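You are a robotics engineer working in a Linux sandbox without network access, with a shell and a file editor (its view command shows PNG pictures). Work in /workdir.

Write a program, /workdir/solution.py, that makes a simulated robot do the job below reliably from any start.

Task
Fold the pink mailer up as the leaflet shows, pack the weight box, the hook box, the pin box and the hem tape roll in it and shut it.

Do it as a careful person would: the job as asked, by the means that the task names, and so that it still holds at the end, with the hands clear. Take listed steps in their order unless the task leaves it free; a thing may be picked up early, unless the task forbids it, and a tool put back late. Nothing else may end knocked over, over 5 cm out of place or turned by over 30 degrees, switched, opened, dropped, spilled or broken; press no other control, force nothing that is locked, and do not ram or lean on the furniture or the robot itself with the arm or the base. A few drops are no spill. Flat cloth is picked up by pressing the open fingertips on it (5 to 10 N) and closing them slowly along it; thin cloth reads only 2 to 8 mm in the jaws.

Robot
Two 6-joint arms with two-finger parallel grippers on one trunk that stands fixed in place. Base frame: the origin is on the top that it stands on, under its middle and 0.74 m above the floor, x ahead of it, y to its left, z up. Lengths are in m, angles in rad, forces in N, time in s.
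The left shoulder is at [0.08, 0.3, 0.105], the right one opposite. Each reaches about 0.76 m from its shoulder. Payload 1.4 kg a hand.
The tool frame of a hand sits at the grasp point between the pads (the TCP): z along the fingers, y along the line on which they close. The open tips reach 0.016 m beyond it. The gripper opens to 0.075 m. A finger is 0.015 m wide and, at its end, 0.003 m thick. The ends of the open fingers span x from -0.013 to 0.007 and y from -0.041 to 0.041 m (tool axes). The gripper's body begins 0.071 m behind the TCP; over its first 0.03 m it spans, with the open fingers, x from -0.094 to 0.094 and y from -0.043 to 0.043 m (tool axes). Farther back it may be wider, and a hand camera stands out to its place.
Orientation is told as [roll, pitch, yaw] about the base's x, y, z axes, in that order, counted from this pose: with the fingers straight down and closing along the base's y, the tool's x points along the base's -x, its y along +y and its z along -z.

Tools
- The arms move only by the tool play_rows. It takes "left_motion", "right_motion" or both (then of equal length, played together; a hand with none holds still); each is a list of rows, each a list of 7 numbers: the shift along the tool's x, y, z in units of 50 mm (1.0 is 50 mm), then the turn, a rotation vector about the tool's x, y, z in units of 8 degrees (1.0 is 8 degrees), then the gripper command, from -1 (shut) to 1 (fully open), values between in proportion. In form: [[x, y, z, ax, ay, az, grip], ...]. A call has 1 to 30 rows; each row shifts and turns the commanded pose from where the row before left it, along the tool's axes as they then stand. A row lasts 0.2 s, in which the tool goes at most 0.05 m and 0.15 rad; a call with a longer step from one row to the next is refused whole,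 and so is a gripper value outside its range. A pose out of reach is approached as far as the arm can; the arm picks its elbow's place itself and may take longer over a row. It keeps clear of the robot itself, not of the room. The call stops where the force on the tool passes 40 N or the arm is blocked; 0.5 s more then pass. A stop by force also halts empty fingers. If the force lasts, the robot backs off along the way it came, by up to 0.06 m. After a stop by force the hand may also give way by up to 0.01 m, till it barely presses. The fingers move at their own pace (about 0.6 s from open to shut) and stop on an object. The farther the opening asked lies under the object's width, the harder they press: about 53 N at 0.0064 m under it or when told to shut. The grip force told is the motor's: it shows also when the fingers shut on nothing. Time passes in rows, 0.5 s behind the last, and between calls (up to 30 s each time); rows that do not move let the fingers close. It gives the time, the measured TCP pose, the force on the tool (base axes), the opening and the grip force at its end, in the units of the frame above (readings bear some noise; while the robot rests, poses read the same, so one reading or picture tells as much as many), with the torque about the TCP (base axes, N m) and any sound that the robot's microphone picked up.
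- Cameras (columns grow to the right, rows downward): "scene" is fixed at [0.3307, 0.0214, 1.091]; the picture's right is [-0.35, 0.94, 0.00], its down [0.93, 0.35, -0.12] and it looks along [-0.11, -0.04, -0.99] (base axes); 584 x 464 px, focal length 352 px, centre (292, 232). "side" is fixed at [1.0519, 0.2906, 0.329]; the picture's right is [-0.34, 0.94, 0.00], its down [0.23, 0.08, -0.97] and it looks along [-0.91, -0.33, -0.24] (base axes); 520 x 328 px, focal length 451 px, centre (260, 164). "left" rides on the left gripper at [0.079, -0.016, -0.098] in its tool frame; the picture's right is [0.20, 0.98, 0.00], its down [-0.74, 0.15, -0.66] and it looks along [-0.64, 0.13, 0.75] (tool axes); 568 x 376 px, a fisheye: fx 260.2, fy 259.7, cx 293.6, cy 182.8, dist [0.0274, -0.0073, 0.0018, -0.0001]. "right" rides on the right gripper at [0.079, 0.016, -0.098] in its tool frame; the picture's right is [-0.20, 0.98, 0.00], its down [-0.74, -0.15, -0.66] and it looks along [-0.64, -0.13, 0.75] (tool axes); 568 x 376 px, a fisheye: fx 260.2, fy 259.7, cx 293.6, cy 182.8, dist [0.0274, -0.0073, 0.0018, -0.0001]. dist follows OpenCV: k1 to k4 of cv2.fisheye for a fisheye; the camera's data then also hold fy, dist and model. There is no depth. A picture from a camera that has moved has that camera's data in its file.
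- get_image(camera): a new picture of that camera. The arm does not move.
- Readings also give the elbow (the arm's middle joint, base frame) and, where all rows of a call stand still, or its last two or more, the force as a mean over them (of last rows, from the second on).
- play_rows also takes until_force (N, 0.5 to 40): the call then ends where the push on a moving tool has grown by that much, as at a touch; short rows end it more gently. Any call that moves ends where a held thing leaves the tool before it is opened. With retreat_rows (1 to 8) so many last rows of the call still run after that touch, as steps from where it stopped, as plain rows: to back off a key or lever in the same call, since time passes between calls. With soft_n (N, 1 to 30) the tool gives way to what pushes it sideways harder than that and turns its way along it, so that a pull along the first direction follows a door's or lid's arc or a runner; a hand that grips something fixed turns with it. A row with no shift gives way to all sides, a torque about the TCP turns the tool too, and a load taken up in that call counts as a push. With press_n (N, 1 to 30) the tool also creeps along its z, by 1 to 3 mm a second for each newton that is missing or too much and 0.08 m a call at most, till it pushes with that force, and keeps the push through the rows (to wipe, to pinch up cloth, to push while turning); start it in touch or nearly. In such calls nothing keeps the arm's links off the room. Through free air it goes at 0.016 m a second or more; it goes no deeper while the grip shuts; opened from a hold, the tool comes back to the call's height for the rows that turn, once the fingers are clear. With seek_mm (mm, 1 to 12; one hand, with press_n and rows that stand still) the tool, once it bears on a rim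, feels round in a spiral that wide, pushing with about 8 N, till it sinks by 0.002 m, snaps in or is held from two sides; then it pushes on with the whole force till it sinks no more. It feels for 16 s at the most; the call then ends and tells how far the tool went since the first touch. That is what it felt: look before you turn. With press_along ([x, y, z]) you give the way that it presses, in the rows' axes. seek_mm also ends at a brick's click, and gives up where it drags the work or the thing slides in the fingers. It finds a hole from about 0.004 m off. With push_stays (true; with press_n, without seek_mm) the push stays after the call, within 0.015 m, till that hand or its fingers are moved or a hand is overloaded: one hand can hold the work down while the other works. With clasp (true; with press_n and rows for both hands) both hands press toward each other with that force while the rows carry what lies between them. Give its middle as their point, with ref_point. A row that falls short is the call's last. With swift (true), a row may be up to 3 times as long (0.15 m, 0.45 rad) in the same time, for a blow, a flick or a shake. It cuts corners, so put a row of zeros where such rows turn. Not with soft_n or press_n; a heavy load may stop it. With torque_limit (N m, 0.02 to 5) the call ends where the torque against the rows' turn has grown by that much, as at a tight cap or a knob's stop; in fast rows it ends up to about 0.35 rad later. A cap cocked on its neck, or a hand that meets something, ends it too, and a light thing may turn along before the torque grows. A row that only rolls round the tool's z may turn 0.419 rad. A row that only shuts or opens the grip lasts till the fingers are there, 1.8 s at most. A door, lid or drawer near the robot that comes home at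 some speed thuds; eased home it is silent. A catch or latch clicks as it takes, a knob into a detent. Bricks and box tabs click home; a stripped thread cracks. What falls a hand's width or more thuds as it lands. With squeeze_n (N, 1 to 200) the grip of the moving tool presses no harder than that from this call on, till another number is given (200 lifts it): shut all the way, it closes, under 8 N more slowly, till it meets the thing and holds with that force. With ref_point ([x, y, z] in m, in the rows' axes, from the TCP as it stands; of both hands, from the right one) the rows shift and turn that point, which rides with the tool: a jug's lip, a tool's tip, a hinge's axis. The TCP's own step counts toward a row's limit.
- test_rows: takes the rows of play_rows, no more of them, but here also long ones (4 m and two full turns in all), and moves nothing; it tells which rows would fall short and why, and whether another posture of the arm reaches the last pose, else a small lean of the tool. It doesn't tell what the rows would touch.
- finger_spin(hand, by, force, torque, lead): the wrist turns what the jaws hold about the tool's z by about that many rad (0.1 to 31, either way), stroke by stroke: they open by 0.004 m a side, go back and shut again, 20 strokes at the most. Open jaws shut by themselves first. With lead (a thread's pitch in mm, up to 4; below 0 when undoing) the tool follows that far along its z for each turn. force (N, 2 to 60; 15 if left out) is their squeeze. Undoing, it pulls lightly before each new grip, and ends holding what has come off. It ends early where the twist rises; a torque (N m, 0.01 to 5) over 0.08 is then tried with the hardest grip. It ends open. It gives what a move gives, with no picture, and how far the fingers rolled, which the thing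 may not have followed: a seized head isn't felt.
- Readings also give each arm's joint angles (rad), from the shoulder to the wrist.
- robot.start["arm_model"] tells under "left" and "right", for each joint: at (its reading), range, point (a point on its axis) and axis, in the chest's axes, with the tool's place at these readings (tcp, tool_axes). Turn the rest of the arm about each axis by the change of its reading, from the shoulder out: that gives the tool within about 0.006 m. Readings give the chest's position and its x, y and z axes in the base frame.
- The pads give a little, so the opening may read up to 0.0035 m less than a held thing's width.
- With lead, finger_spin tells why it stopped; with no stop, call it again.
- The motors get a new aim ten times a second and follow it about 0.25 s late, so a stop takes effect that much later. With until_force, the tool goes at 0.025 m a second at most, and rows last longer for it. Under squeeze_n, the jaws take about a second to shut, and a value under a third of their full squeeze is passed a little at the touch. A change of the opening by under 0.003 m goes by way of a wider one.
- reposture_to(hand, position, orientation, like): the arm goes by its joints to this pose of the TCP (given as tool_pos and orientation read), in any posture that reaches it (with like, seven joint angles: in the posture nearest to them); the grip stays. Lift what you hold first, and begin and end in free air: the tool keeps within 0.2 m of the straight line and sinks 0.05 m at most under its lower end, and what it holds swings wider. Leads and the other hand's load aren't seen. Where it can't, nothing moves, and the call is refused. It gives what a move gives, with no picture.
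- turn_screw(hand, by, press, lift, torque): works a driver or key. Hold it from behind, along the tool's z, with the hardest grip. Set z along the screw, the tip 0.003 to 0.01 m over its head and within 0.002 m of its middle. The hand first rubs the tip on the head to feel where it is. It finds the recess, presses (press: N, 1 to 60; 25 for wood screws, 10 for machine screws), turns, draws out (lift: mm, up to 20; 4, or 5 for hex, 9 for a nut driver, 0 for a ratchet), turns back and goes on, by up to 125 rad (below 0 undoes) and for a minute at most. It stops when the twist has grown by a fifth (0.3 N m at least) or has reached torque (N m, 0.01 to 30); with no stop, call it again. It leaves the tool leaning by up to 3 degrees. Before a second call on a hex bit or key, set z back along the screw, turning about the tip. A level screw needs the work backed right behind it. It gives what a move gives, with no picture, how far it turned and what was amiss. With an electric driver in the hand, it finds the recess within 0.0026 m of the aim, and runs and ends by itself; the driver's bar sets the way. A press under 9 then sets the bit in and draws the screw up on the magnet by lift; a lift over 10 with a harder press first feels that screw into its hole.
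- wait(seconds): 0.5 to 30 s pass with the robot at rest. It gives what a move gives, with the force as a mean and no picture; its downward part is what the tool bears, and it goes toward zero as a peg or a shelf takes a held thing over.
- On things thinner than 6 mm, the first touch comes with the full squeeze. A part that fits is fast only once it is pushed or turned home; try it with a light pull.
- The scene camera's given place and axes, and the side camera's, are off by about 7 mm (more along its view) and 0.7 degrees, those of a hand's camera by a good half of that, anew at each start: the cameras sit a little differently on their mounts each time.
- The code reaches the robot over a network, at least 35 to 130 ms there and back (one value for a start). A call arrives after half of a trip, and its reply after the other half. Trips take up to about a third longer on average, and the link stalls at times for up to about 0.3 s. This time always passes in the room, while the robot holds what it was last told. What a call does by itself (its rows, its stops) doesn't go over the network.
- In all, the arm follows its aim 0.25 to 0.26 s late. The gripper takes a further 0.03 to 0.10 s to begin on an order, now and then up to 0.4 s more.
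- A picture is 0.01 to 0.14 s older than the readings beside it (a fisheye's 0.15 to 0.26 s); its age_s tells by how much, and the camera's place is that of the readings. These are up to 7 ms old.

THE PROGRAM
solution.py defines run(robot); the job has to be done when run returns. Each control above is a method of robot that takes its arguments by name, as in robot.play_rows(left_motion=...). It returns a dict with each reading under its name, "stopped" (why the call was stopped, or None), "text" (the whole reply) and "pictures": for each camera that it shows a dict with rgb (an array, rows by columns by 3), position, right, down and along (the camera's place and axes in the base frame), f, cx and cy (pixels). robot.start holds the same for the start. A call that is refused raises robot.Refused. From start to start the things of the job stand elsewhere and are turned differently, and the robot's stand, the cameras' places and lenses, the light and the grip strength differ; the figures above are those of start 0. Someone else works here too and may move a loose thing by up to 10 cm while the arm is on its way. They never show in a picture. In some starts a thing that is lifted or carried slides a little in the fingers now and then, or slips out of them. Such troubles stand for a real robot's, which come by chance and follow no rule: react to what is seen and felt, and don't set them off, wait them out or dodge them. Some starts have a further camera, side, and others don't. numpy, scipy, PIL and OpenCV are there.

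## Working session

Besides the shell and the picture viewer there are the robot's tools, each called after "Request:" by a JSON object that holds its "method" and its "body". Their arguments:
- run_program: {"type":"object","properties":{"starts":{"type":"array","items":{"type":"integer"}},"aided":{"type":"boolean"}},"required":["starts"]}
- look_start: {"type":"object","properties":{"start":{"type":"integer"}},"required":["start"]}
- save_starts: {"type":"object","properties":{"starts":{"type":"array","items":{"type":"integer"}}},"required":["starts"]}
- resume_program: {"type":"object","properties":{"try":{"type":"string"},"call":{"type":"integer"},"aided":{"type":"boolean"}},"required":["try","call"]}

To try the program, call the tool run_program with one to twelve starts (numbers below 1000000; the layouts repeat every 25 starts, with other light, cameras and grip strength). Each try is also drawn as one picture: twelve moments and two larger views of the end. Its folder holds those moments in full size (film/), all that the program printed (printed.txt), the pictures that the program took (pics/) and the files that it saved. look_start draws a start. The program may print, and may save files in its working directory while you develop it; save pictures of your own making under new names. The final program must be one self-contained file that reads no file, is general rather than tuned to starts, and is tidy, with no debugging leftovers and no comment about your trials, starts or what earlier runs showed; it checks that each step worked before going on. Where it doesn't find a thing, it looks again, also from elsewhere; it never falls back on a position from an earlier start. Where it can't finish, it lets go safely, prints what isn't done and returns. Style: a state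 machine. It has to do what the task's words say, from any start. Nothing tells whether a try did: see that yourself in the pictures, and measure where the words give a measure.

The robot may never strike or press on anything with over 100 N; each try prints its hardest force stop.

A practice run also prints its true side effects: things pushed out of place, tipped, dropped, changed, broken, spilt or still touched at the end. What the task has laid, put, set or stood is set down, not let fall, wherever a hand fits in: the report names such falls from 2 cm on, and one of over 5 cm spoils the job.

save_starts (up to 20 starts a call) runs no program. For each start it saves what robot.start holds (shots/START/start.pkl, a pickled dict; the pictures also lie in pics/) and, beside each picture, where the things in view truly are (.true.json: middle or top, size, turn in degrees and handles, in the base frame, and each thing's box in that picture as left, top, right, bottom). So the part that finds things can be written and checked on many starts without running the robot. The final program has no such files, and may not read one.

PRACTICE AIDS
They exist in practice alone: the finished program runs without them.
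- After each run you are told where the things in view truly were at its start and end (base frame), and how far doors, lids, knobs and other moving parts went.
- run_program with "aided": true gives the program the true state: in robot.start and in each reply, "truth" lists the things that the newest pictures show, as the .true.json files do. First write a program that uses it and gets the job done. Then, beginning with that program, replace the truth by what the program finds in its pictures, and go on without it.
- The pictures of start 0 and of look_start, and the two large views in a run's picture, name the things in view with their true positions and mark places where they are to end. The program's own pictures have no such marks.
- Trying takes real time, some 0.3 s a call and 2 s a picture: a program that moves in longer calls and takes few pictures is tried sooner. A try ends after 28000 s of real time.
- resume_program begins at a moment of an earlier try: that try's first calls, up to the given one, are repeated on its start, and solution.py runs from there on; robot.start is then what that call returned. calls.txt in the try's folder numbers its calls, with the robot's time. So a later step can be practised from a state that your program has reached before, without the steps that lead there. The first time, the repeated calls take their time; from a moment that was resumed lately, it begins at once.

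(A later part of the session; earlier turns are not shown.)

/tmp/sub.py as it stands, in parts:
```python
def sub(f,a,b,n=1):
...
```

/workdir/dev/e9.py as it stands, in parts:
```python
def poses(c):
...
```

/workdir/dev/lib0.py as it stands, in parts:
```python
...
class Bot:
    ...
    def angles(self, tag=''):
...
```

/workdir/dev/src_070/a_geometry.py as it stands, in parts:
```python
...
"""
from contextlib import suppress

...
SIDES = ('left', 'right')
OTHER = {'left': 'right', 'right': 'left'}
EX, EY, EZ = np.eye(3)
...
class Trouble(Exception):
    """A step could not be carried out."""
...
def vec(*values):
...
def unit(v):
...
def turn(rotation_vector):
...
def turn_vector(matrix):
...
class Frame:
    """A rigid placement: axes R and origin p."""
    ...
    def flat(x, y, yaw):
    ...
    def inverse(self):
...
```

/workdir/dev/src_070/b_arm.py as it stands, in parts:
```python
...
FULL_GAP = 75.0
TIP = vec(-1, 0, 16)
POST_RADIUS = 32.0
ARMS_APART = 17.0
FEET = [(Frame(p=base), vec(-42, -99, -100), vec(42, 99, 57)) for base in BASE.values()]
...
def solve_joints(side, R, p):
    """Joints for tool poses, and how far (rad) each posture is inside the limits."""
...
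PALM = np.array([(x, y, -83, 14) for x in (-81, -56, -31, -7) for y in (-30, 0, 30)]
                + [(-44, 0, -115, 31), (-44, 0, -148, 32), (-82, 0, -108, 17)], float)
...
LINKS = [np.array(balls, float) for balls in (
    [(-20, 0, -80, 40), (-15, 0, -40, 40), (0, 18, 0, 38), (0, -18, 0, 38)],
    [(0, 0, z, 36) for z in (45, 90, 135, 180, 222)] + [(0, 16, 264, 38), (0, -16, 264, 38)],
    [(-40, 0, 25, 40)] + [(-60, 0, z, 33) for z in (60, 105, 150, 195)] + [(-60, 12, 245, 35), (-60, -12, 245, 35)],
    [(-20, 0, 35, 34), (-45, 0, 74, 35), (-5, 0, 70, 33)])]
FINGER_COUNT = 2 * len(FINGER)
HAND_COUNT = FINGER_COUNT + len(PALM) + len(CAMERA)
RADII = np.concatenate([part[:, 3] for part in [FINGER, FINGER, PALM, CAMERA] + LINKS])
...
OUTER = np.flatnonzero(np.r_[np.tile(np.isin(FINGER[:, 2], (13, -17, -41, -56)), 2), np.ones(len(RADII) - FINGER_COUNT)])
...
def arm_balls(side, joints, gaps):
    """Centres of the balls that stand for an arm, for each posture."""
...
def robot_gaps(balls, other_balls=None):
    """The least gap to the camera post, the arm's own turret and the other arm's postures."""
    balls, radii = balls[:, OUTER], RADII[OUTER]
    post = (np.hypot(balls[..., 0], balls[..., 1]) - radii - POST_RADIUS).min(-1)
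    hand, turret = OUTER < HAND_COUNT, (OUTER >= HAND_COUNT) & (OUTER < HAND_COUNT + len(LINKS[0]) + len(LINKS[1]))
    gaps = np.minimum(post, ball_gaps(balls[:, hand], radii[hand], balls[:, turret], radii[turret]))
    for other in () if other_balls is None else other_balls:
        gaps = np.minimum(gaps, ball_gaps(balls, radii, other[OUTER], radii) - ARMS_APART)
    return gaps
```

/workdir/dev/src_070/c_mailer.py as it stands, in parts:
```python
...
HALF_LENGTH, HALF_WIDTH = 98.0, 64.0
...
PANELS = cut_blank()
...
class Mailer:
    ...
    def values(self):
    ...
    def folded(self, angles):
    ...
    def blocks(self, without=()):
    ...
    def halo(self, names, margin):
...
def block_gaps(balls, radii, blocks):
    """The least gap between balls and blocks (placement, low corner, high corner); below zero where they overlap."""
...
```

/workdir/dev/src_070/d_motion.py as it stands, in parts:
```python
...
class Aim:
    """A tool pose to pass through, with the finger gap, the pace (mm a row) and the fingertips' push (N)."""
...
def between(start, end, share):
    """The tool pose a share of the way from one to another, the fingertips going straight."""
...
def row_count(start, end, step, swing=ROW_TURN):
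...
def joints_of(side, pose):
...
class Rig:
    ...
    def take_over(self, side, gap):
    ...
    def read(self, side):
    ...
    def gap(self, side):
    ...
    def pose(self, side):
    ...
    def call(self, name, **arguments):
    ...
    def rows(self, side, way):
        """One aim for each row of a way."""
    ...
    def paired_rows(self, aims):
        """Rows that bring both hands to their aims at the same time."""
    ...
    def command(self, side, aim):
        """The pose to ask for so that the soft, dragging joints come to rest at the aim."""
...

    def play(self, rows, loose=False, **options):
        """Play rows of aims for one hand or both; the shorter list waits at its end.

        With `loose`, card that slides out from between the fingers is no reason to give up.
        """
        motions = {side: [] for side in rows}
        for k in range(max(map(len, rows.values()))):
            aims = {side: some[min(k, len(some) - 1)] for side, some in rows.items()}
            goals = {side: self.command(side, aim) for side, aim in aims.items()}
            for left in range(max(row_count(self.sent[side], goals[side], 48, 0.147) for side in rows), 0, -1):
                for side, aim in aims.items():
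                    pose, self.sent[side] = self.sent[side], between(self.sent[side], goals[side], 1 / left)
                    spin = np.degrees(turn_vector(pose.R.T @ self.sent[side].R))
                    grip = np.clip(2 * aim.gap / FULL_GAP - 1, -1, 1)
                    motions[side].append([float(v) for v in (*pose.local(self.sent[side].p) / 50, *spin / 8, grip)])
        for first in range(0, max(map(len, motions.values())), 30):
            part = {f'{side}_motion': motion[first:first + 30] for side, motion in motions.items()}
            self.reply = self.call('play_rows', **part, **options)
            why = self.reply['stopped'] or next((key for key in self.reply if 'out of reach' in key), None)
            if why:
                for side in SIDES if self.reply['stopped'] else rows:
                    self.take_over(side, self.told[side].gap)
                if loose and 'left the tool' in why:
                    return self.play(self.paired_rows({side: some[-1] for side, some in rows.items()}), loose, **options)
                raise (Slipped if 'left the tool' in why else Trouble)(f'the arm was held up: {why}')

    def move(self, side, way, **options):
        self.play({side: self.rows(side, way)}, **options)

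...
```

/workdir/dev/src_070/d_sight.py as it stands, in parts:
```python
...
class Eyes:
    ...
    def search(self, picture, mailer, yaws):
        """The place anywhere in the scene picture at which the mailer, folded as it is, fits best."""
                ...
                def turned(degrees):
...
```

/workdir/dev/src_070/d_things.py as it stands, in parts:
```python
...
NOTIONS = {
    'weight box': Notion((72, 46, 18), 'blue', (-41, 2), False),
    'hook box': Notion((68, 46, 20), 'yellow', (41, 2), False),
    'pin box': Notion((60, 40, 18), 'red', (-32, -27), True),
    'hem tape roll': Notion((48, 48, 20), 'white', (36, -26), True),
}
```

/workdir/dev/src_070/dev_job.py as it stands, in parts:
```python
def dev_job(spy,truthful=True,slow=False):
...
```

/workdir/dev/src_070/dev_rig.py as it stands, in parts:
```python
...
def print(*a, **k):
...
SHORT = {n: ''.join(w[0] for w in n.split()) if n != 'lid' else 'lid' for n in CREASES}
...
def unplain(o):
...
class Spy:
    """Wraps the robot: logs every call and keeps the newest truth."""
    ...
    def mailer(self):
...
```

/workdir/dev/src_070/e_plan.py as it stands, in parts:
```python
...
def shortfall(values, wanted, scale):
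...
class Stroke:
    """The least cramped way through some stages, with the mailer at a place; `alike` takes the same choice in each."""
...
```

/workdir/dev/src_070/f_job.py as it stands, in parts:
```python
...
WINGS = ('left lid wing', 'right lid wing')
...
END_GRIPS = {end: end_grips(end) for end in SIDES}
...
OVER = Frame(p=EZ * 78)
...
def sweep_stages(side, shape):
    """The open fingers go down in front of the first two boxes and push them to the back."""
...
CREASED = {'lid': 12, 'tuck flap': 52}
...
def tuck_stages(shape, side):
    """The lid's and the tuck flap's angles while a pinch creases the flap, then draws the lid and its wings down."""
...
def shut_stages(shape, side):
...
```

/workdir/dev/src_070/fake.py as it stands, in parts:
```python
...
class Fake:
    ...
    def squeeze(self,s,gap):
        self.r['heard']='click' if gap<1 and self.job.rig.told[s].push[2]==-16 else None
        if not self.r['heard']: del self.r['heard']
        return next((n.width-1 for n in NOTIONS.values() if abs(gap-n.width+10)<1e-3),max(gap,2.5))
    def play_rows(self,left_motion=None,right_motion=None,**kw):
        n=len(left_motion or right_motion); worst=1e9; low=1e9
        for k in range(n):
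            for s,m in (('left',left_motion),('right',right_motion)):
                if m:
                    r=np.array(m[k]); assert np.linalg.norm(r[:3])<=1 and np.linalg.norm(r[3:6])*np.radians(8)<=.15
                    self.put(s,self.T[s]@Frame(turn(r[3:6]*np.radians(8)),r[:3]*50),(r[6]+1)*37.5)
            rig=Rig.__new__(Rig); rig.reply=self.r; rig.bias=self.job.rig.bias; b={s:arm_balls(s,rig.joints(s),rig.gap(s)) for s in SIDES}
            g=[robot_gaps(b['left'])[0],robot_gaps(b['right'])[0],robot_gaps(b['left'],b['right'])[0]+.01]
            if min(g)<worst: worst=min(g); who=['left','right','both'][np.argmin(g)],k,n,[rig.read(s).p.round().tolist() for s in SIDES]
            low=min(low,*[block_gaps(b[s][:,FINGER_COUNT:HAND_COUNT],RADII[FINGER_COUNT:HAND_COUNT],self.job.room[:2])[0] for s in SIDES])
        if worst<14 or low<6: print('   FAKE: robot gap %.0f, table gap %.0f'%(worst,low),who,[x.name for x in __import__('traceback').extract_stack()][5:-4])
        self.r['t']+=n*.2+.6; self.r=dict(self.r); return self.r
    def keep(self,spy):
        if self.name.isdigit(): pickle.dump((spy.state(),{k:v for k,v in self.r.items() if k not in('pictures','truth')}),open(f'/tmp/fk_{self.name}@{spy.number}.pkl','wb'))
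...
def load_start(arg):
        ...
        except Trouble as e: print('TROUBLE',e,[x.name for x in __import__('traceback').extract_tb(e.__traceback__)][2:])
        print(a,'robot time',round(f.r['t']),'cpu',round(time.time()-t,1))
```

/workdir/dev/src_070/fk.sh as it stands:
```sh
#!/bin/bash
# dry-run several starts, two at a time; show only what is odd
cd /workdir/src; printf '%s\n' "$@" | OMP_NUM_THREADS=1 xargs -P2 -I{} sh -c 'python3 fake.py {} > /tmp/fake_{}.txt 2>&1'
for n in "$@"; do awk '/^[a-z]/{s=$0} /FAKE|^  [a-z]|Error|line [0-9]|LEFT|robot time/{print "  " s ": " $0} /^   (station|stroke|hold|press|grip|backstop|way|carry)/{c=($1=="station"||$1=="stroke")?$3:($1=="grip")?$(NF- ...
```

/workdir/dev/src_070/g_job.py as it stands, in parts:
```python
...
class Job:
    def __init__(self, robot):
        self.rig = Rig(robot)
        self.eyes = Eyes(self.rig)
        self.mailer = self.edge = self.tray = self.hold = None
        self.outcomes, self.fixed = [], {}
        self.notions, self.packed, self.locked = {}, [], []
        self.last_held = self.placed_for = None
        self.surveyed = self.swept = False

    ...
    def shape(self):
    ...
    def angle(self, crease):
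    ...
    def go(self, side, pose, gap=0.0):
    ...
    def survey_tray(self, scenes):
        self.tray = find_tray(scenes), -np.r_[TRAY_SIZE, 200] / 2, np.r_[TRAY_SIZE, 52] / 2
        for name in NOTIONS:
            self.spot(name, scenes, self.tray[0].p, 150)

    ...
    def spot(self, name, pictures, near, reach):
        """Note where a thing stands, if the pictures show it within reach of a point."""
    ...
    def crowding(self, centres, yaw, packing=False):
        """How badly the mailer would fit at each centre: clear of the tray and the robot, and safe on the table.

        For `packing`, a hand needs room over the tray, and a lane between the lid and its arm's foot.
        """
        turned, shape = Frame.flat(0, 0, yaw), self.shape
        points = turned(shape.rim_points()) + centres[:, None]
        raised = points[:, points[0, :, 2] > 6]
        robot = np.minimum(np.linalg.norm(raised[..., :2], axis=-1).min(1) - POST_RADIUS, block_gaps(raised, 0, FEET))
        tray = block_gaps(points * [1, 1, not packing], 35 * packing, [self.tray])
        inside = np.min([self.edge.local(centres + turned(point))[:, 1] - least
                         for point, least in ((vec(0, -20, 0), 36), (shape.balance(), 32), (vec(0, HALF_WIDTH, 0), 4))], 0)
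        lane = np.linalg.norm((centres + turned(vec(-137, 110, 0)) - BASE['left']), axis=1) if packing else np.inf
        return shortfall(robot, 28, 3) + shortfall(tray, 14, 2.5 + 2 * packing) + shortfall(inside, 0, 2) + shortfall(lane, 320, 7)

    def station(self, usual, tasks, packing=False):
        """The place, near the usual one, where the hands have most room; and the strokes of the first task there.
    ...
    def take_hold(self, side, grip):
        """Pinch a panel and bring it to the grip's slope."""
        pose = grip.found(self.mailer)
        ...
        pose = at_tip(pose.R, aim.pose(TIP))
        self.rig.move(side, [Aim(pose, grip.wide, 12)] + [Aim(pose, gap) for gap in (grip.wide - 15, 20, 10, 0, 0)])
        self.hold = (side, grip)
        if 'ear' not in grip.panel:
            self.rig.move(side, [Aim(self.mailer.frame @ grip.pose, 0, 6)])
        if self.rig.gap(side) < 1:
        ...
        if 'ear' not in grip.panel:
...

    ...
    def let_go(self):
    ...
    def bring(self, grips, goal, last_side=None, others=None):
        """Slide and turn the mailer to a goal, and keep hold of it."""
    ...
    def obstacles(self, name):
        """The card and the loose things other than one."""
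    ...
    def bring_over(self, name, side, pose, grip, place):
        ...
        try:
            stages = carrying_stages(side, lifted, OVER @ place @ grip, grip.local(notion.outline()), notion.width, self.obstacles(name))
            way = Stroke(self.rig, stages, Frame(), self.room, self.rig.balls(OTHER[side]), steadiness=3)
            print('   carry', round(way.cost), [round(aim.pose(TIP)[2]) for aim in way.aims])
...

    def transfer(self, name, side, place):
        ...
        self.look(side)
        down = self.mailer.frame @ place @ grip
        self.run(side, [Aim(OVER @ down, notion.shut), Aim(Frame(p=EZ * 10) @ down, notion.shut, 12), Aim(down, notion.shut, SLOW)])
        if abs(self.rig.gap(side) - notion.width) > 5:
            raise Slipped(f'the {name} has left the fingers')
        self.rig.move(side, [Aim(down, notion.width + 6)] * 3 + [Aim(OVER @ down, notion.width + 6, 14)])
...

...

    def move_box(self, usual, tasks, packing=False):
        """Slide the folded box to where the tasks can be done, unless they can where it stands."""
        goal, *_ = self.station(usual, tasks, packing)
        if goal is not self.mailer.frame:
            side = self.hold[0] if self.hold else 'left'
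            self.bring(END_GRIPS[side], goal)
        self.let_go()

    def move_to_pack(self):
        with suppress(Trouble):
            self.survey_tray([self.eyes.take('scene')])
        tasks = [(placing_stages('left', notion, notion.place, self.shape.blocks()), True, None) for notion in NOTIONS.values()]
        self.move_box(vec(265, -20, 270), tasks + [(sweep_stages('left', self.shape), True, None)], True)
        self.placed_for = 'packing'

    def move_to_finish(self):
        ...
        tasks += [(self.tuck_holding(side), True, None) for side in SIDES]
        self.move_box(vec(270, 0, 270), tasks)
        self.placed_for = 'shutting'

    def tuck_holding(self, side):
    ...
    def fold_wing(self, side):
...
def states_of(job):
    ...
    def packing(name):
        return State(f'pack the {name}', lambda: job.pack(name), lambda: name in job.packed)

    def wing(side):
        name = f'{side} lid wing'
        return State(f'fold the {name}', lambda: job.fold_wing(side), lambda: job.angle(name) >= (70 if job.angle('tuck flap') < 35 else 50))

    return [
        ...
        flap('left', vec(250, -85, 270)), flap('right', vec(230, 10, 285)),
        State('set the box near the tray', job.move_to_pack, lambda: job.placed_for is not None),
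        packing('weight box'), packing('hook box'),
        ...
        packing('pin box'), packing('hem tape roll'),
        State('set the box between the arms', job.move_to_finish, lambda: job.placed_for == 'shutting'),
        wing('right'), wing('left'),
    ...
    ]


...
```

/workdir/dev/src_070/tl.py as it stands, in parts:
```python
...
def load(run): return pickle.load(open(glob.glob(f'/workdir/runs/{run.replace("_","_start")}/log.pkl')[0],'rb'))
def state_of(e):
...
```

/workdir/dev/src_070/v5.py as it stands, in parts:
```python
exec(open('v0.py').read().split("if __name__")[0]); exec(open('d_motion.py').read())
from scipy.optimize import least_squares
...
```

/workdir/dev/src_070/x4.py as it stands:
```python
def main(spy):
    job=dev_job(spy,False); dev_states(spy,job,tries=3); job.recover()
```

```bash
cd /workdir/src; awk '/^pack the pin box/{f=1} f' ../runs/070_start54/out.txt | sed -E 's/ +/ /g' | grep -v "^ !" | cut -c1-150 | head -12; cat > /tmp/r5.py <<'EOF'
__name__='x'; exec(open('/workdir/src/tl.py').read())
kind=lambda i:'finger' if i<FINGER_COUNT else 'palm' if i<FINGER_COUNT+len(PALM) else 'cam' if i<HAND_COUNT else ['turret','upper','fore','wrist'][np.searchsorted(np.cumsum([len(l) for l in LINKS]),i-HAND_COUNT,'right')]
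run,a,b=sys.argv[1],int(sys.argv[2]),int(sys.argv[3]); L=load(run); s='left'
for p,x in zip(L,L[1:]):
    if a<=x['n']<=b and x['name']=='play_rows' and s+'_motion' in x['kw']:
        _,prig,m,t=state_of(p); T=prig.read(s); out=[]
        for r in x['kw'][s+'_motion']:
            T=T@Frame(turn(np.radians(8)*np.array(r[3:6])),np.array(r[:3])*50); A=arm_balls(s,joints_of(s,T)+prig.bias[s],(r[6]+1)*37.5)[0]
            g=[(block_gaps(A[:,None],RADII[:,None],[blk]).min(),name,block_gaps(A[:,None],RADII[:,None],[blk]).argmin()) for name,blk in zip(PANELS,m.blocks())]
            g,name,i=min(g); out.append(f'{g:.0f}'+(f'({kind(i)}/{SHORT.get(name)})' if g<14 else ''))
        t2=state_of(x)[3]; print(x['n'],len(out),' '.join(out),'->',np.round(np.array(t2['centre'][:2])*1e3),t2['yaw'],'tip',T(TIP).round(),'lid',round(m.angles['lid']),round(unplain(x['state'])['job']['mailer'].angles['lid']))
EOF
python3 /tmp/r5.py 070_50 349 353; python3 /tmp/r5.py 070_54 325 333
```

```text
pack the pin box
 @ 13 324 510
 grip pin box 14.0 24>-50 c129
 grip pin box 14.0 24>-50 c129
 spot 327 pin box left [ 0.8 -9.8] 1.08 tilt 0 [-274. 337. 5.]
 seen [-3.7 -9.9 0. ] 1 1.08
 carry 192 [48, 45, 45, 45, 73, 101, 129, 171, 157, 157, 143, 129, 115, 101, 87, 73, 73, 88]
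 [332 t=534] OFF [ 24.4 115.8] 44.6 {'liw': -9, 'rwt': 8, 'lwt': 9} [186, -153] -70.0 tilt 32 
 in ['pack', 'transfer', 'transfer', 'run', 'move', 'play']
 the arm was held up: left hand out of reach, approached as far as the arm can
pack the pin box
 @ 13 336 541
349 11 36 38 40 43 46 47 48 52 52 52 52 -> [244. -44.] -89.0 tip [406. 164.   9.] lid -22 -22
350 30 48 44 41 25 10(palm/llw) 3(palm/llw) -3(finger/llw) -12(finger/llw) 3(finger/llw) 18 23 16 19 27 30 36 39 43 37 34 31 32 33 32 29 28 27 31 32 34 -> [ 165. -186.] -81.0 tip [266. -15. 108.] lid -22 -22
351 6 -10(finger/llw) -15(palm/tf) -11(palm/tf) -10(palm/tf) -12(palm/tf) -10(palm/tf) -> [ 172. -238.] -83.0 tip [255. -74. 101.] lid -18 -22
325 30 61 64 57 51 55 65 69 81 101 127 156 187 200 200 200 199 199 199 199 199 199 200 196 181 169 163 160 164 169 170 -> [266. -17.] -88.0 tip [575. 282.  89.] lid -23 -24
326 1 167 -> [266. -17.] -88.0 tip [574. 282.  64.] lid -23 -24
328 11 172 173 173 167 164 162 160 160 160 160 160 -> [266. -17.] -88.0 tip [588. 273.   6.] lid -23 -24
329 30 156 153 146 151 151 151 152 153 147 138 130 121 109 97 84 72 61 51 42 34 29 23 17 10(finger/llw) 1(finger/llw) -0(finger/llw) -3(finger/llw) 10(finger/llw) 24 38 -> [261. -18.] -85.0 tip [353. 161. 177.] lid -23 -24
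330 20 14 17 21 25 13(finger/llw) 8(finger/llw) 6(finger/llw) 7(finger/llw) 7(finger/llw) 8(finger/tf) 5(finger/tf) 5(finger/tf) 6(finger/tf) 10(finger/lid) 14 19 32 32 30 33 -> [ 186. -153.] -70.0 tip [250.  22.  89.] lid -20 -24
333 27 -9(finger/tf) -10(finger/tf) -10(finger/tf) -11(finger/tf) -12(finger/tf) -12(finger/tf) -12(finger/tf) -12(finger/tf) -12(finger/tf) -11(finger/tf) -11(finger/tf) -9(finger/tf) -8(finger/tf) -8(finger/tf) -10(finger/tf) -11(finger/lid) -12(finger/lid) -13(finger/lid) -11(finger/lid) -10(palm/lid) -15(palm/lid) -14(finger/rlw) -14(palm/lid) -15(palm/lid) -15(palm/lid) -15(palm/lid) -14(palm/lid) -> [ 182. -155.] -70.0 tip [ 290. -217.   -3.] lid -27 -23
```

```bash
cd /workdir/src; cat > /tmp/ed2.py <<'EOF'
exec(open('/tmp/sub.py').read())
b='b_arm.py'
sub(b,'ARMS_APART = 17.0','POST_APART, ARMS_APART = 11.0, 17.0')
sub(b,'- radii - POST_RADIUS).min(-1)','- radii - POST_RADIUS - POST_APART).min(-1)')
sub(b,'other[OUTER], radii)','other[..., OUTER, :], radii)')
s=open('d_motion.py').read()
a=s.index('    def play(self'); e=s.index('    def move(self')
s=s[:a]+'''    def motions(self, path):
        """The robot's rows that lead through the commanded poses of one hand or both."""
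        motions = {}
        for side, goals in path.items():
            steps = [last.inverse() @ goal.pose for last, goal in zip([self.sent[side]] + [goal.pose for goal in goals], goals)]
            motions[f'{side}_motion'] = [[*(step.p / 50).tolist(), *(np.degrees(turn_vector(step.R)) / 8).tolist(),
                                          float(np.clip(2 * goal.gap / FULL_GAP - 1, -1, 1))] for step, goal in zip(steps, goals)]
        return motions

    def own_gaps(self, side, path, shift=0.0):
        """How near the robot itself each of a hand's commanded poses comes."""
        def balls(hand):
            goals = path.get(hand, [Aim(self.sent[hand], self.gap(hand))])
            places = np.array([goal.pose.p for goal in goals]) + shift * (hand == side)
            return arm_balls(hand, solve_joints(hand, [goal.pose.R for goal in goals], places)[0], [goal.gap for goal in goals])

        return robot_gaps(balls(side), [balls(OTHER[side])])

    def eased(self, path):
        """The commanded poses, drawn a little away from the robot itself where it would not come so near."""
        for _ in range(5):
            gaps = {side: self.own_gaps(side, path) for side in path}
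            verdict = self.call('test_rows', **self.motions(path)) if min(map(min, gaps.values())) < 26 else ()
            short = [side for side in path if f'{side} hand would fall short' in verdict]
            if not short:
                return path
            print('   eased', short, {s: round(g.min()) for s, g in gaps.items()})
            for side in short:
                slopes = np.column_stack([self.own_gaps(side, path, axis) - gaps[side] for axis in np.eye(3)])
                lacks = np.maximum(0, gaps[side].min() + 4 - gaps[side])
                path[side] = [Aim(Frame(p=unit(slope + EZ * 1e-6) * lack) @ goal.pose, goal.gap)
                              for goal, slope, lack in zip(path[side], slopes, lacks)]
        raise Trouble('an arm would come too near the robot')

    def play(self, rows, loose=False, **options):
        """Play rows of aims for one hand or both; the shorter list waits at its end.

        With `loose`, card that slides out from between the fingers is no reason to give up.
        """
        told, last, steps = dict(self.told), dict(self.sent), []
        for k in range(max(map(len, rows.values()))):
            aims = {side: some[min(k, len(some) - 1)] for side, some in rows.items()}
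            goals = {side: self.command(side, aim) for side, aim in aims.items()}
            for left in range(max(row_count(last[side], goals[side], 45, 0.147) for side in rows), 0, -1):
                last = {side: between(last[side], goals[side], 1 / left) for side in rows}
                steps.append((aims, last))
        self.told = told
        for first in range(0, len(steps), 30):
            part = steps[first:first + 30]
            path = self.eased({side: [Aim(poses[side], aims[side].gap) for aims, poses in part] for side in rows})
            self.reply = self.call('play_rows', **self.motions(path), **options)
            short = next((text for key, text in self.reply.items() if 'out of reach' in key), None)
            row = int(re.search(r'\\d+', short).group()) - 1 if short else -1
            self.told.update(part[row][0])
            self.sent.update({side: goals[row].pose for side, goals in path.items()})
            why = self.reply['stopped']
            for side in SIDES if why else ():
                self.take_over(side, self.told[side].gap)
            if why and 'left the tool' in why and loose:
                return self.play(self.paired_rows(steps[-1][0]), loose, **options)
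            if why or short:
                raise (Slipped if 'left the tool' in str(why) else Trouble)(f'the arm was held up: {why or short}')

'''+s[e:]
open('d_motion.py','w').write(s)
sub('a_geometry.py','from contextlib','import re\nfrom contextlib')
g='g_job.py'
sub(g,"for gap in (grip.wide - 15, 20, 10, 0, 0)])","for gap in (grip.wide - 15, 20, 10, 0, 0)], loose=True)")
sub(g,"[Aim(self.mailer.frame @ grip.pose, 0, 6)])","[Aim(self.mailer.frame @ grip.pose, 0, 6)], loose=True)")
sub(g,'''        return shortfall(robot, 28, 3) + shortfall(tray, 14, 2.5 + 2 * packing) + shortfall(inside, 0, 2) + shortfall(lane, 320, 7)''',
'''        handle = np.linalg.norm(centres + turned(vec(0, -HALF_WIDTH, 0)), axis=1)
        return (shortfall(robot, 28, 3) + shortfall(tray, 14, 2.5 + 2 * packing) + shortfall(inside, 0, 2) + shortfall(lane, 410, 14)
                + shortfall(handle, 145, 5))''')
sub(g,"self.move_box(vec(265, -20, 270), tasks + [(sweep_stages('left', self.shape), True, None)], True)\n        self.placed_for = 'packing'",
      "self.move_box('packing', vec(255, -20, 240), tasks + [(sweep_stages('left', self.shape), True, None)])")
sub(g,"self.move_box(vec(270, 0, 270), tasks)\n        self.placed_for = 'shutting'","self.move_box('shutting', vec(270, 0, 270), tasks)")
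sub(g,"def move_box(self, usual, tasks, packing=False):","def move_box(self, purpose, usual, tasks):")
sub(g,"        goal, *_ = self.station(usual, tasks, packing)\n","        goal, *_ = self.station(usual, tasks, purpose == 'packing')\n")
sub(g,'''            self.bring(END_GRIPS[side], goal)
        self.let_go()
''','''            self.bring(END_GRIPS[side], goal)
        self.let_go()
        self.stations[purpose] = goal

    def stands_for(self, purpose):
        """Whether the box is still about where it was to be set for a purpose."""
        off = self.stations.get(purpose, Frame(p=EZ * 1000)).inverse() @ self.mailer.frame
        return np.linalg.norm(off.p) < 55 and abs(off.yaw) < 22
''')
sub(g,"        self.last_held = self.placed_for = None\n","        self.last_held, self.stations = None, {}\n")
sub(g,"lambda: job.placed_for is not None)","lambda: job.stands_for('packing'))")
sub(g,"lambda: job.placed_for == 'shutting')","lambda: job.stands_for('shutting'))")
sub(g,"lambda: name in job.packed)","lambda: name in job.packed, ['set the box near the tray'])")
sub(g,"lambda: job.angle(name) >= (70 if job.angle('tuck flap') < 35 else 50))","\n                     lambda: job.angle(name) >= (70 if job.angle('tuck flap') < 35 else 50), ['set the box between the arms'])")
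sub(g,"lambda: job.fold_wing(side), \n","lambda: job.fold_wing(side),\n")
sub(g,"        for name in NOTIONS:\n            self.spot(name, scenes, self.tray[0].p, 150)","        for name in NOTIONS.keys() - self.packed:\n            self.spot(name, scenes, self.tray[0].p, 150)")
sub(g,"notion.width, self.obstacles(name))\n            way","notion.width, blocks)\n            way")
sub(g,"        try:\n            stages = carrying_stages","        blocks = self.obstacles(name) + self.mailer.halo(WINGS + ('lid', 'tuck flap'), 14)\n        try:\n            stages = carrying_stages")
sub(g,'''        down = self.mailer.frame @ place @ grip
''','''        down = self.mailer.frame @ place @ grip
        if np.linalg.norm((OVER @ down).p - self.rig.told[side].pose.p) > 25:
            self.go(side, OVER @ down, notion.shut)
''')
sub('fake.py',"    def keep(self","    def test_rows(self,**kw): self.tests=getattr(self,'tests',0)+1; return {}\n    def keep(self")
sub('fake.py',"'cpu',round(time.time()-t,1))","'cpu',round(time.time()-t,1),'tests',getattr(f,'tests',0))")
sub('fake.py',"if worst<14 or low<6:","if worst<12 or low<3:")
sub('fk.sh','(station|stroke|hold|press|grip|backstop|way|carry)/{c=','(station|stroke|hold|press|grip|backstop|way|carry|legs)/{c=')
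sub('fk.sh','if (c>70)','if (c>70+60*($1=="legs"))')
EOF
python3 /tmp/ed2.py; ./mk.sh x4.py; time ./fk.sh 4 0 8 9 18 12 11 6; grep -h -A2 "^set the box near" /tmp/fake_{4,0,8,9,18,12,11,6}.txt | grep station; grep -h "carry" /tmp/fake_{4,0,8,9,18,12,11,6}.txt | awk '{printf "%s ",$2}'
```

```text
 roll in the left wall: LEFT ['roll in the left wall']
 roll in the left wall: 4 robot time 444 cpu 29.4 tests 4
 roll in the left wall: LEFT ['roll in the left wall']
 roll in the left wall: 0 robot time 443 cpu 26.3 tests 1
 fold up the back wall: station 36 82 [ 175. -115.] 230 [36, 36]
 fold in the right front ear: way 109
 roll in the left wall: LEFT ['roll in the left wall']
 roll in the left wall: 8 robot time 516 cpu 28.6 tests 4
 fold up the back wall: station 43 162 [ 155. -135.] 230 [74, 66]
 fold up the back wall: stroke right 74 0 0 0 5 19 4 2 11 1 1 1 0 3 6 36>72 c138 
 fold in the right front ear: way 142
 fold in the left back ear: station 25 72 [250. -95.] 285 [63, 0]
 roll in the left wall: station 43 125 [250. -95.] 285 [125, 0]
 roll in the left wall: stroke left 123 2 72 1 1 0 0 0 0 0 0 1 1 56>-60 c-155 | 5
 roll in the left wall: FAKE: robot gap 11, table gap 41 ('left', 5, 6, [[186.0, 168.0, 32.0], [268.0, -203.0, 24.0]]) ['<lambda>', 'fold_flap', 'toge
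 roll in the left wall: LEFT ['roll in the left wall']
 roll in the left wall: 9 robot time 467 cpu 32.6 tests 7
 fold up the back wall: station 21 81 [ 175. -115.] 230 [35, 36]
 fold in the right front ear: way 88
 roll in the left wall: LEFT ['roll in the left wall']
 roll in the left wall: 18 robot time 519 cpu 28.9 tests 50
 roll in the left wall: LEFT ['roll in the left wall']
 roll in the left wall: 12 robot time 479 cpu 28.9 tests 2
 fold up the front wall: press 490 490 24>-30 c-125
 fold up the front wall: FAKE: robot gap 38, table gap -4 ('both', 0, 5, [[197.0, 159.0, -18.0], [258.0, 111.0, 15.0]]) ['raise_front_wall', 'fold_wal
 fold up the back wall: FAKE: robot gap 21, table gap -12 ('left', 0, 19, [[151.0, 13.0, -11.0], [298.0, -101.0, 88.0]]) ['raise_back_wall', 'fold_wal
 fold up the back wall: FAKE: robot gap 21, table gap 1 ('left', 0, 20, [[151.0, 13.0, -11.0], [202.0, -51.0, 22.0]]) ['raise_back_wall', 'fold_wall',
 roll in the left wall: LEFT ['roll in the left wall']
 roll in the left wall: 11 robot time 471 cpu 27.4 tests 42
 roll in the left wall: LEFT ['roll in the left wall']
 roll in the left wall: 6 robot time 448 cpu 26.2 tests 7
real	1m59.491s
user	3m48.258s
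sys	0m1.513s
```

```bash
cd /workdir/src; python3 - <<'EOF'
exec(open('/tmp/sub.py').read())
sub('fake.py',"self.r['heard']='click' if gap<1 and self.job.rig.told[s].push[2]==-16 else None","self.r['heard']='click' if self.kw.get('squeeze_n')==10 else None")
sub('fake.py',"        n=len(left_motion or right_motion); worst","        self.kw=kw; n=len(left_motion or right_motion); worst")
sub('g_job.py','''        off = self.stations.get(purpose, Frame(p=EZ * 1000)).inverse() @ self.mailer.frame
        return np.linalg.norm(off.p) < 55 and abs(off.yaw) < 22
''','''        if purpose not in self.stations:
            return False
        off = self.stations[purpose].inverse() @ self.mailer.frame
        return np.linalg.norm(off.p) < 55 and abs(off.yaw) < 22
''')
EOF
./mk.sh x4.py; A="4 0 8 9 18 12 11 6 17 1 16 3"; time ./fk.sh $A | grep -vE "LEFT \[\]|front wall: (press|FAKE)"; for n in $A; do echo $n $(grep -h -A2 "^set the box near" /tmp/fake_$n.txt | grep station) carry $(grep -h "carry" /tmp/fake_$n.txt | awk '{printf "%s ",$2}') grip $(grep -h " grip " /tmp/fake_$n.txt | awk '{printf "%d ",$(NF-2)}'); done
```

```text
 pack the pin box: carry 114 [48, 45, 45, 45, 45, 73, 101, 115, 129, 115, 11
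 shut the lid: 4 robot time 606 cpu 33.7 tests 4
 shut the lid: 0 robot time 597 cpu 32.7 tests 1
 fold up the back wall: station 36 82 [ 175. -115.] 230 [36, 36]
 fold in the right front ear: way 109
 set the box between the arms: station 46 165 [310. -40.] 270 [36, 32, 86, 1]
 fold the right lid wing: hold 86 67 19 60>-90 c91
 shut the lid: 8 robot time 654 cpu 35.7 tests 16
 fold up the back wall: station 43 162 [ 155. -135.] 230 [74, 66]
 fold up the back wall: stroke right 74 0 0 0 5 19 4 2 11 1 1 1 0 3 6 36>72 c138 
 fold in the right front ear: way 142
 fold in the left back ear: station 25 72 [250. -95.] 285 [63, 0]
 roll in the left wall: station 43 125 [250. -95.] 285 [125, 0]
 roll in the left wall: stroke left 123 2 72 1 1 0 0 0 0 0 0 1 1 56>-60 c-155 | 5
 roll in the left wall: FAKE: robot gap 11, table gap 41 ('left', 5, 6, [[186.0, 168.0, 32.0], [268.0, -203.0, 24.0]]) ['<lambda>', 'fold_flap', 'toge
 set the box between the arms: station 24 113 [210. 40.] 285 [65, 36, 0, 0]
 shut the lid: 9 robot time 629 cpu 33.2 tests 12
 fold up the back wall: station 21 81 [ 175. -115.] 230 [35, 36]
 fold in the right front ear: way 88
 shut the lid: 18 robot time 660 cpu 38.4 tests 12
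 shut the lid: 12 robot time 625 cpu 38.2 tests 2
 fold up the back wall: FAKE: robot gap 21, table gap -12 ('left', 0, 19, [[151.0, 13.0, -11.0], [298.0, -101.0, 88.0]]) ['raise_back_wall', 'fold_wal
 fold up the back wall: FAKE: robot gap 21, table gap 1 ('left', 0, 20, [[151.0, 13.0, -11.0], [202.0, -51.0, 22.0]]) ['raise_back_wall', 'fold_wall',
 shut the lid: 11 robot time 664 cpu 38.0 tests 15
 shut the lid: 6 robot time 602 cpu 37.4 tests 4
 fold up the back wall: station 33 74 [175. -95.] 230 [31, 31]
 shut the lid: 17 robot time 635 cpu 40.3 tests 2
 shut the lid: 1 robot time 616 cpu 43.6 tests 1
 set the box between the arms: station 13 82 [230. 20.] 270 [36, 36, 0, 0]
 shut the lid: 16 robot time 661 cpu 39.1 tests 13
 shut the lid: 3 robot time 613 cpu 37.3 tests 2
4 station 1 35 [255. -20.] 240 [0, 2, 5, 1, 20] carry 63 49 114 55 grip 1 1 2 2 15 15 1 1
0 station 1 35 [255. -20.] 240 [0, 2, 5, 1, 20] carry 29 34 24 34 grip 0 0 2 2 6 6 1 1
8 station 1 36 [255. -40.] 240 [0, 2, 5, 1, 20] carry 28 41 60 68 grip 1 1 3 3 6 6 1 1
9 station 2 41 [195. -40.] 210 [0, 0, 5, 1, 20] carry 32 61 25 47 grip 0 0 0 0 6 6 1 1
18 station 1 37 [255. -60.] 240 [0, 3, 5, 1, 20] carry 35 49 25 37 grip 1 1 3 3 6 6 1 1
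12 station 1 35 [255. -20.] 240 [0, 2, 5, 1, 20] carry 48 38 48 46 grip 0 0 2 2 6 6 1 1
11 station 1 35 [255. -20.] 240 [0, 2, 5, 1, 20] carry 62 57 61 54 grip 0 0 2 2 11 11 1 1
6 station 1 35 [255. -20.] 240 [0, 2, 5, 1, 20] carry 32 34 32 35 grip 0 0 2 2 6 6 1 1
17 station 1 35 [255. -20.] 240 [0, 2, 5, 1, 20] carry 52 61 27 30 grip 0 0 2 2 6 6 1 1
1 station 1 35 [255. -20.] 240 [0, 2, 5, 1, 20] carry 62 48 29 46 grip 0 0 2 2 6 6 1 1
16 station 1 40 [235. -20.] 240 [0, 2, 5, 5, 20] carry 43 58 37 70 grip 0 0 2 2 6 6 6 6
3 station 1 35 [255. -20.] 240 [0, 2, 5, 1, 20] carry 27 61 21 54 grip 0 0 2 2 6 6 1 1
real	3m48.405s
user	7m25.705s
sys	0m2.455s
```

```bash
cd /workdir/src; cat > /tmp/r6.py <<'EOF'
import sys; sys.argv=['x']; __name__='x'
exec(open('/workdir/src/fake.py').read())
f=Fake(load_start('8@15')); f.name='x'; spy=Spy(f); job=dev_job(spy,False); self=job
winged = self.shape.folded(dict.fromkeys(WINGS, 88))
tasks = [tuck_stages(winged, 'right'), shut_stages(winged.folded(CREASED), 'right')]+[self.tuck_holding(side) for side in SIDES]
for yaw in (255,270,285):
  for x in (230,250,270,290):
    out=[]
    for y in (-60,-40,-20,0,20,40):
        c=[]
        for st in tasks:
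            try: c.append(round(Stroke(job.rig,st,Frame.flat(x,y,yaw),job.room,None,True).cost))
            except Trouble: c.append(999)
        out.append('%d:'%job.crowding(vec(x,y,0)[None],yaw)[0]+','.join(map(str,c)))
    print(yaw,x,' | '.join(out))
EOF
OMP_NUM_THREADS=1 python3 /tmp/r6.py
```

```text
255 230 0:25,34,8,0 | 0:40,54,1,0 | 0:103,209,1,0 | 0:689,305,0,0 | 35:2158,285,0,0 | 154:3486,770,1,0
255 250 0:13,17,86,0 | 0:33,17,86,0 | 0:23,26,4,0 | 15:82,32,2,0 | 109:251,36,2,0 | 237:144,64,2,0
255 270 0:3,24,86,0 | 0:5,24,26,0 | 3:8,28,12,0 | 72:8,29,10,0 | 207:15,29,9,0 | 237:66,31,9,0
255 290 0:2,29,51,0 | 0:2,29,13,0 | 8:2,29,12,0 | 89:6,29,11,0 | 237:5,29,11,0 | 237:9,29,11,0
270 230 0:999,30,0,0 | 0:60,29,0,0 | 0:183,29,0,0 | 0:75,31,0,0 | 52:36,36,0,0 | 190:77,39,0,0
270 250 0:999,30,0,0 | 0:999,30,0,0 | 0:12,29,0,0 | 28:14,29,0,0 | 140:10,29,0,0 | 237:14,29,0,0
270 270 0:999,30,0,0 | 0:999,30,0,0 | 11:4,30,0,0 | 97:3,30,0,0 | 237:3,30,0,0 | 237:4,30,0,0
270 290 0:111,31,3,0 | 1:57,31,0,0 | 62:4,30,0,0 | 209:2,30,0,0 | 237:1,30,0,0 | 237:1,30,0,0
285 230 0:999,51,0,1 | 0:189,33,0,1 | 0:114,32,0,0 | 0:108,32,0,0 | 29:29,31,0,1 | 143:37,31,0,1
285 250 0:999,96,0,3 | 0:999,64,0,2 | 0:115,43,0,2 | 12:108,36,0,2 | 100:73,35,0,4 | 237:19,39,0,86
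285 270 0:999,112,0,10 | 0:999,99,0,9 | 2:111,115,0,9 | 64:78,999,0,10 | 213:58,999,0,12 | 237:8,999,0,26
285 290 0:999,165,0,12 | 0:999,109,0,11 | 37:999,105,0,11 | 159:82,146,0,11 | 237:17,999,0,12 | 237:7,999,0,13
```

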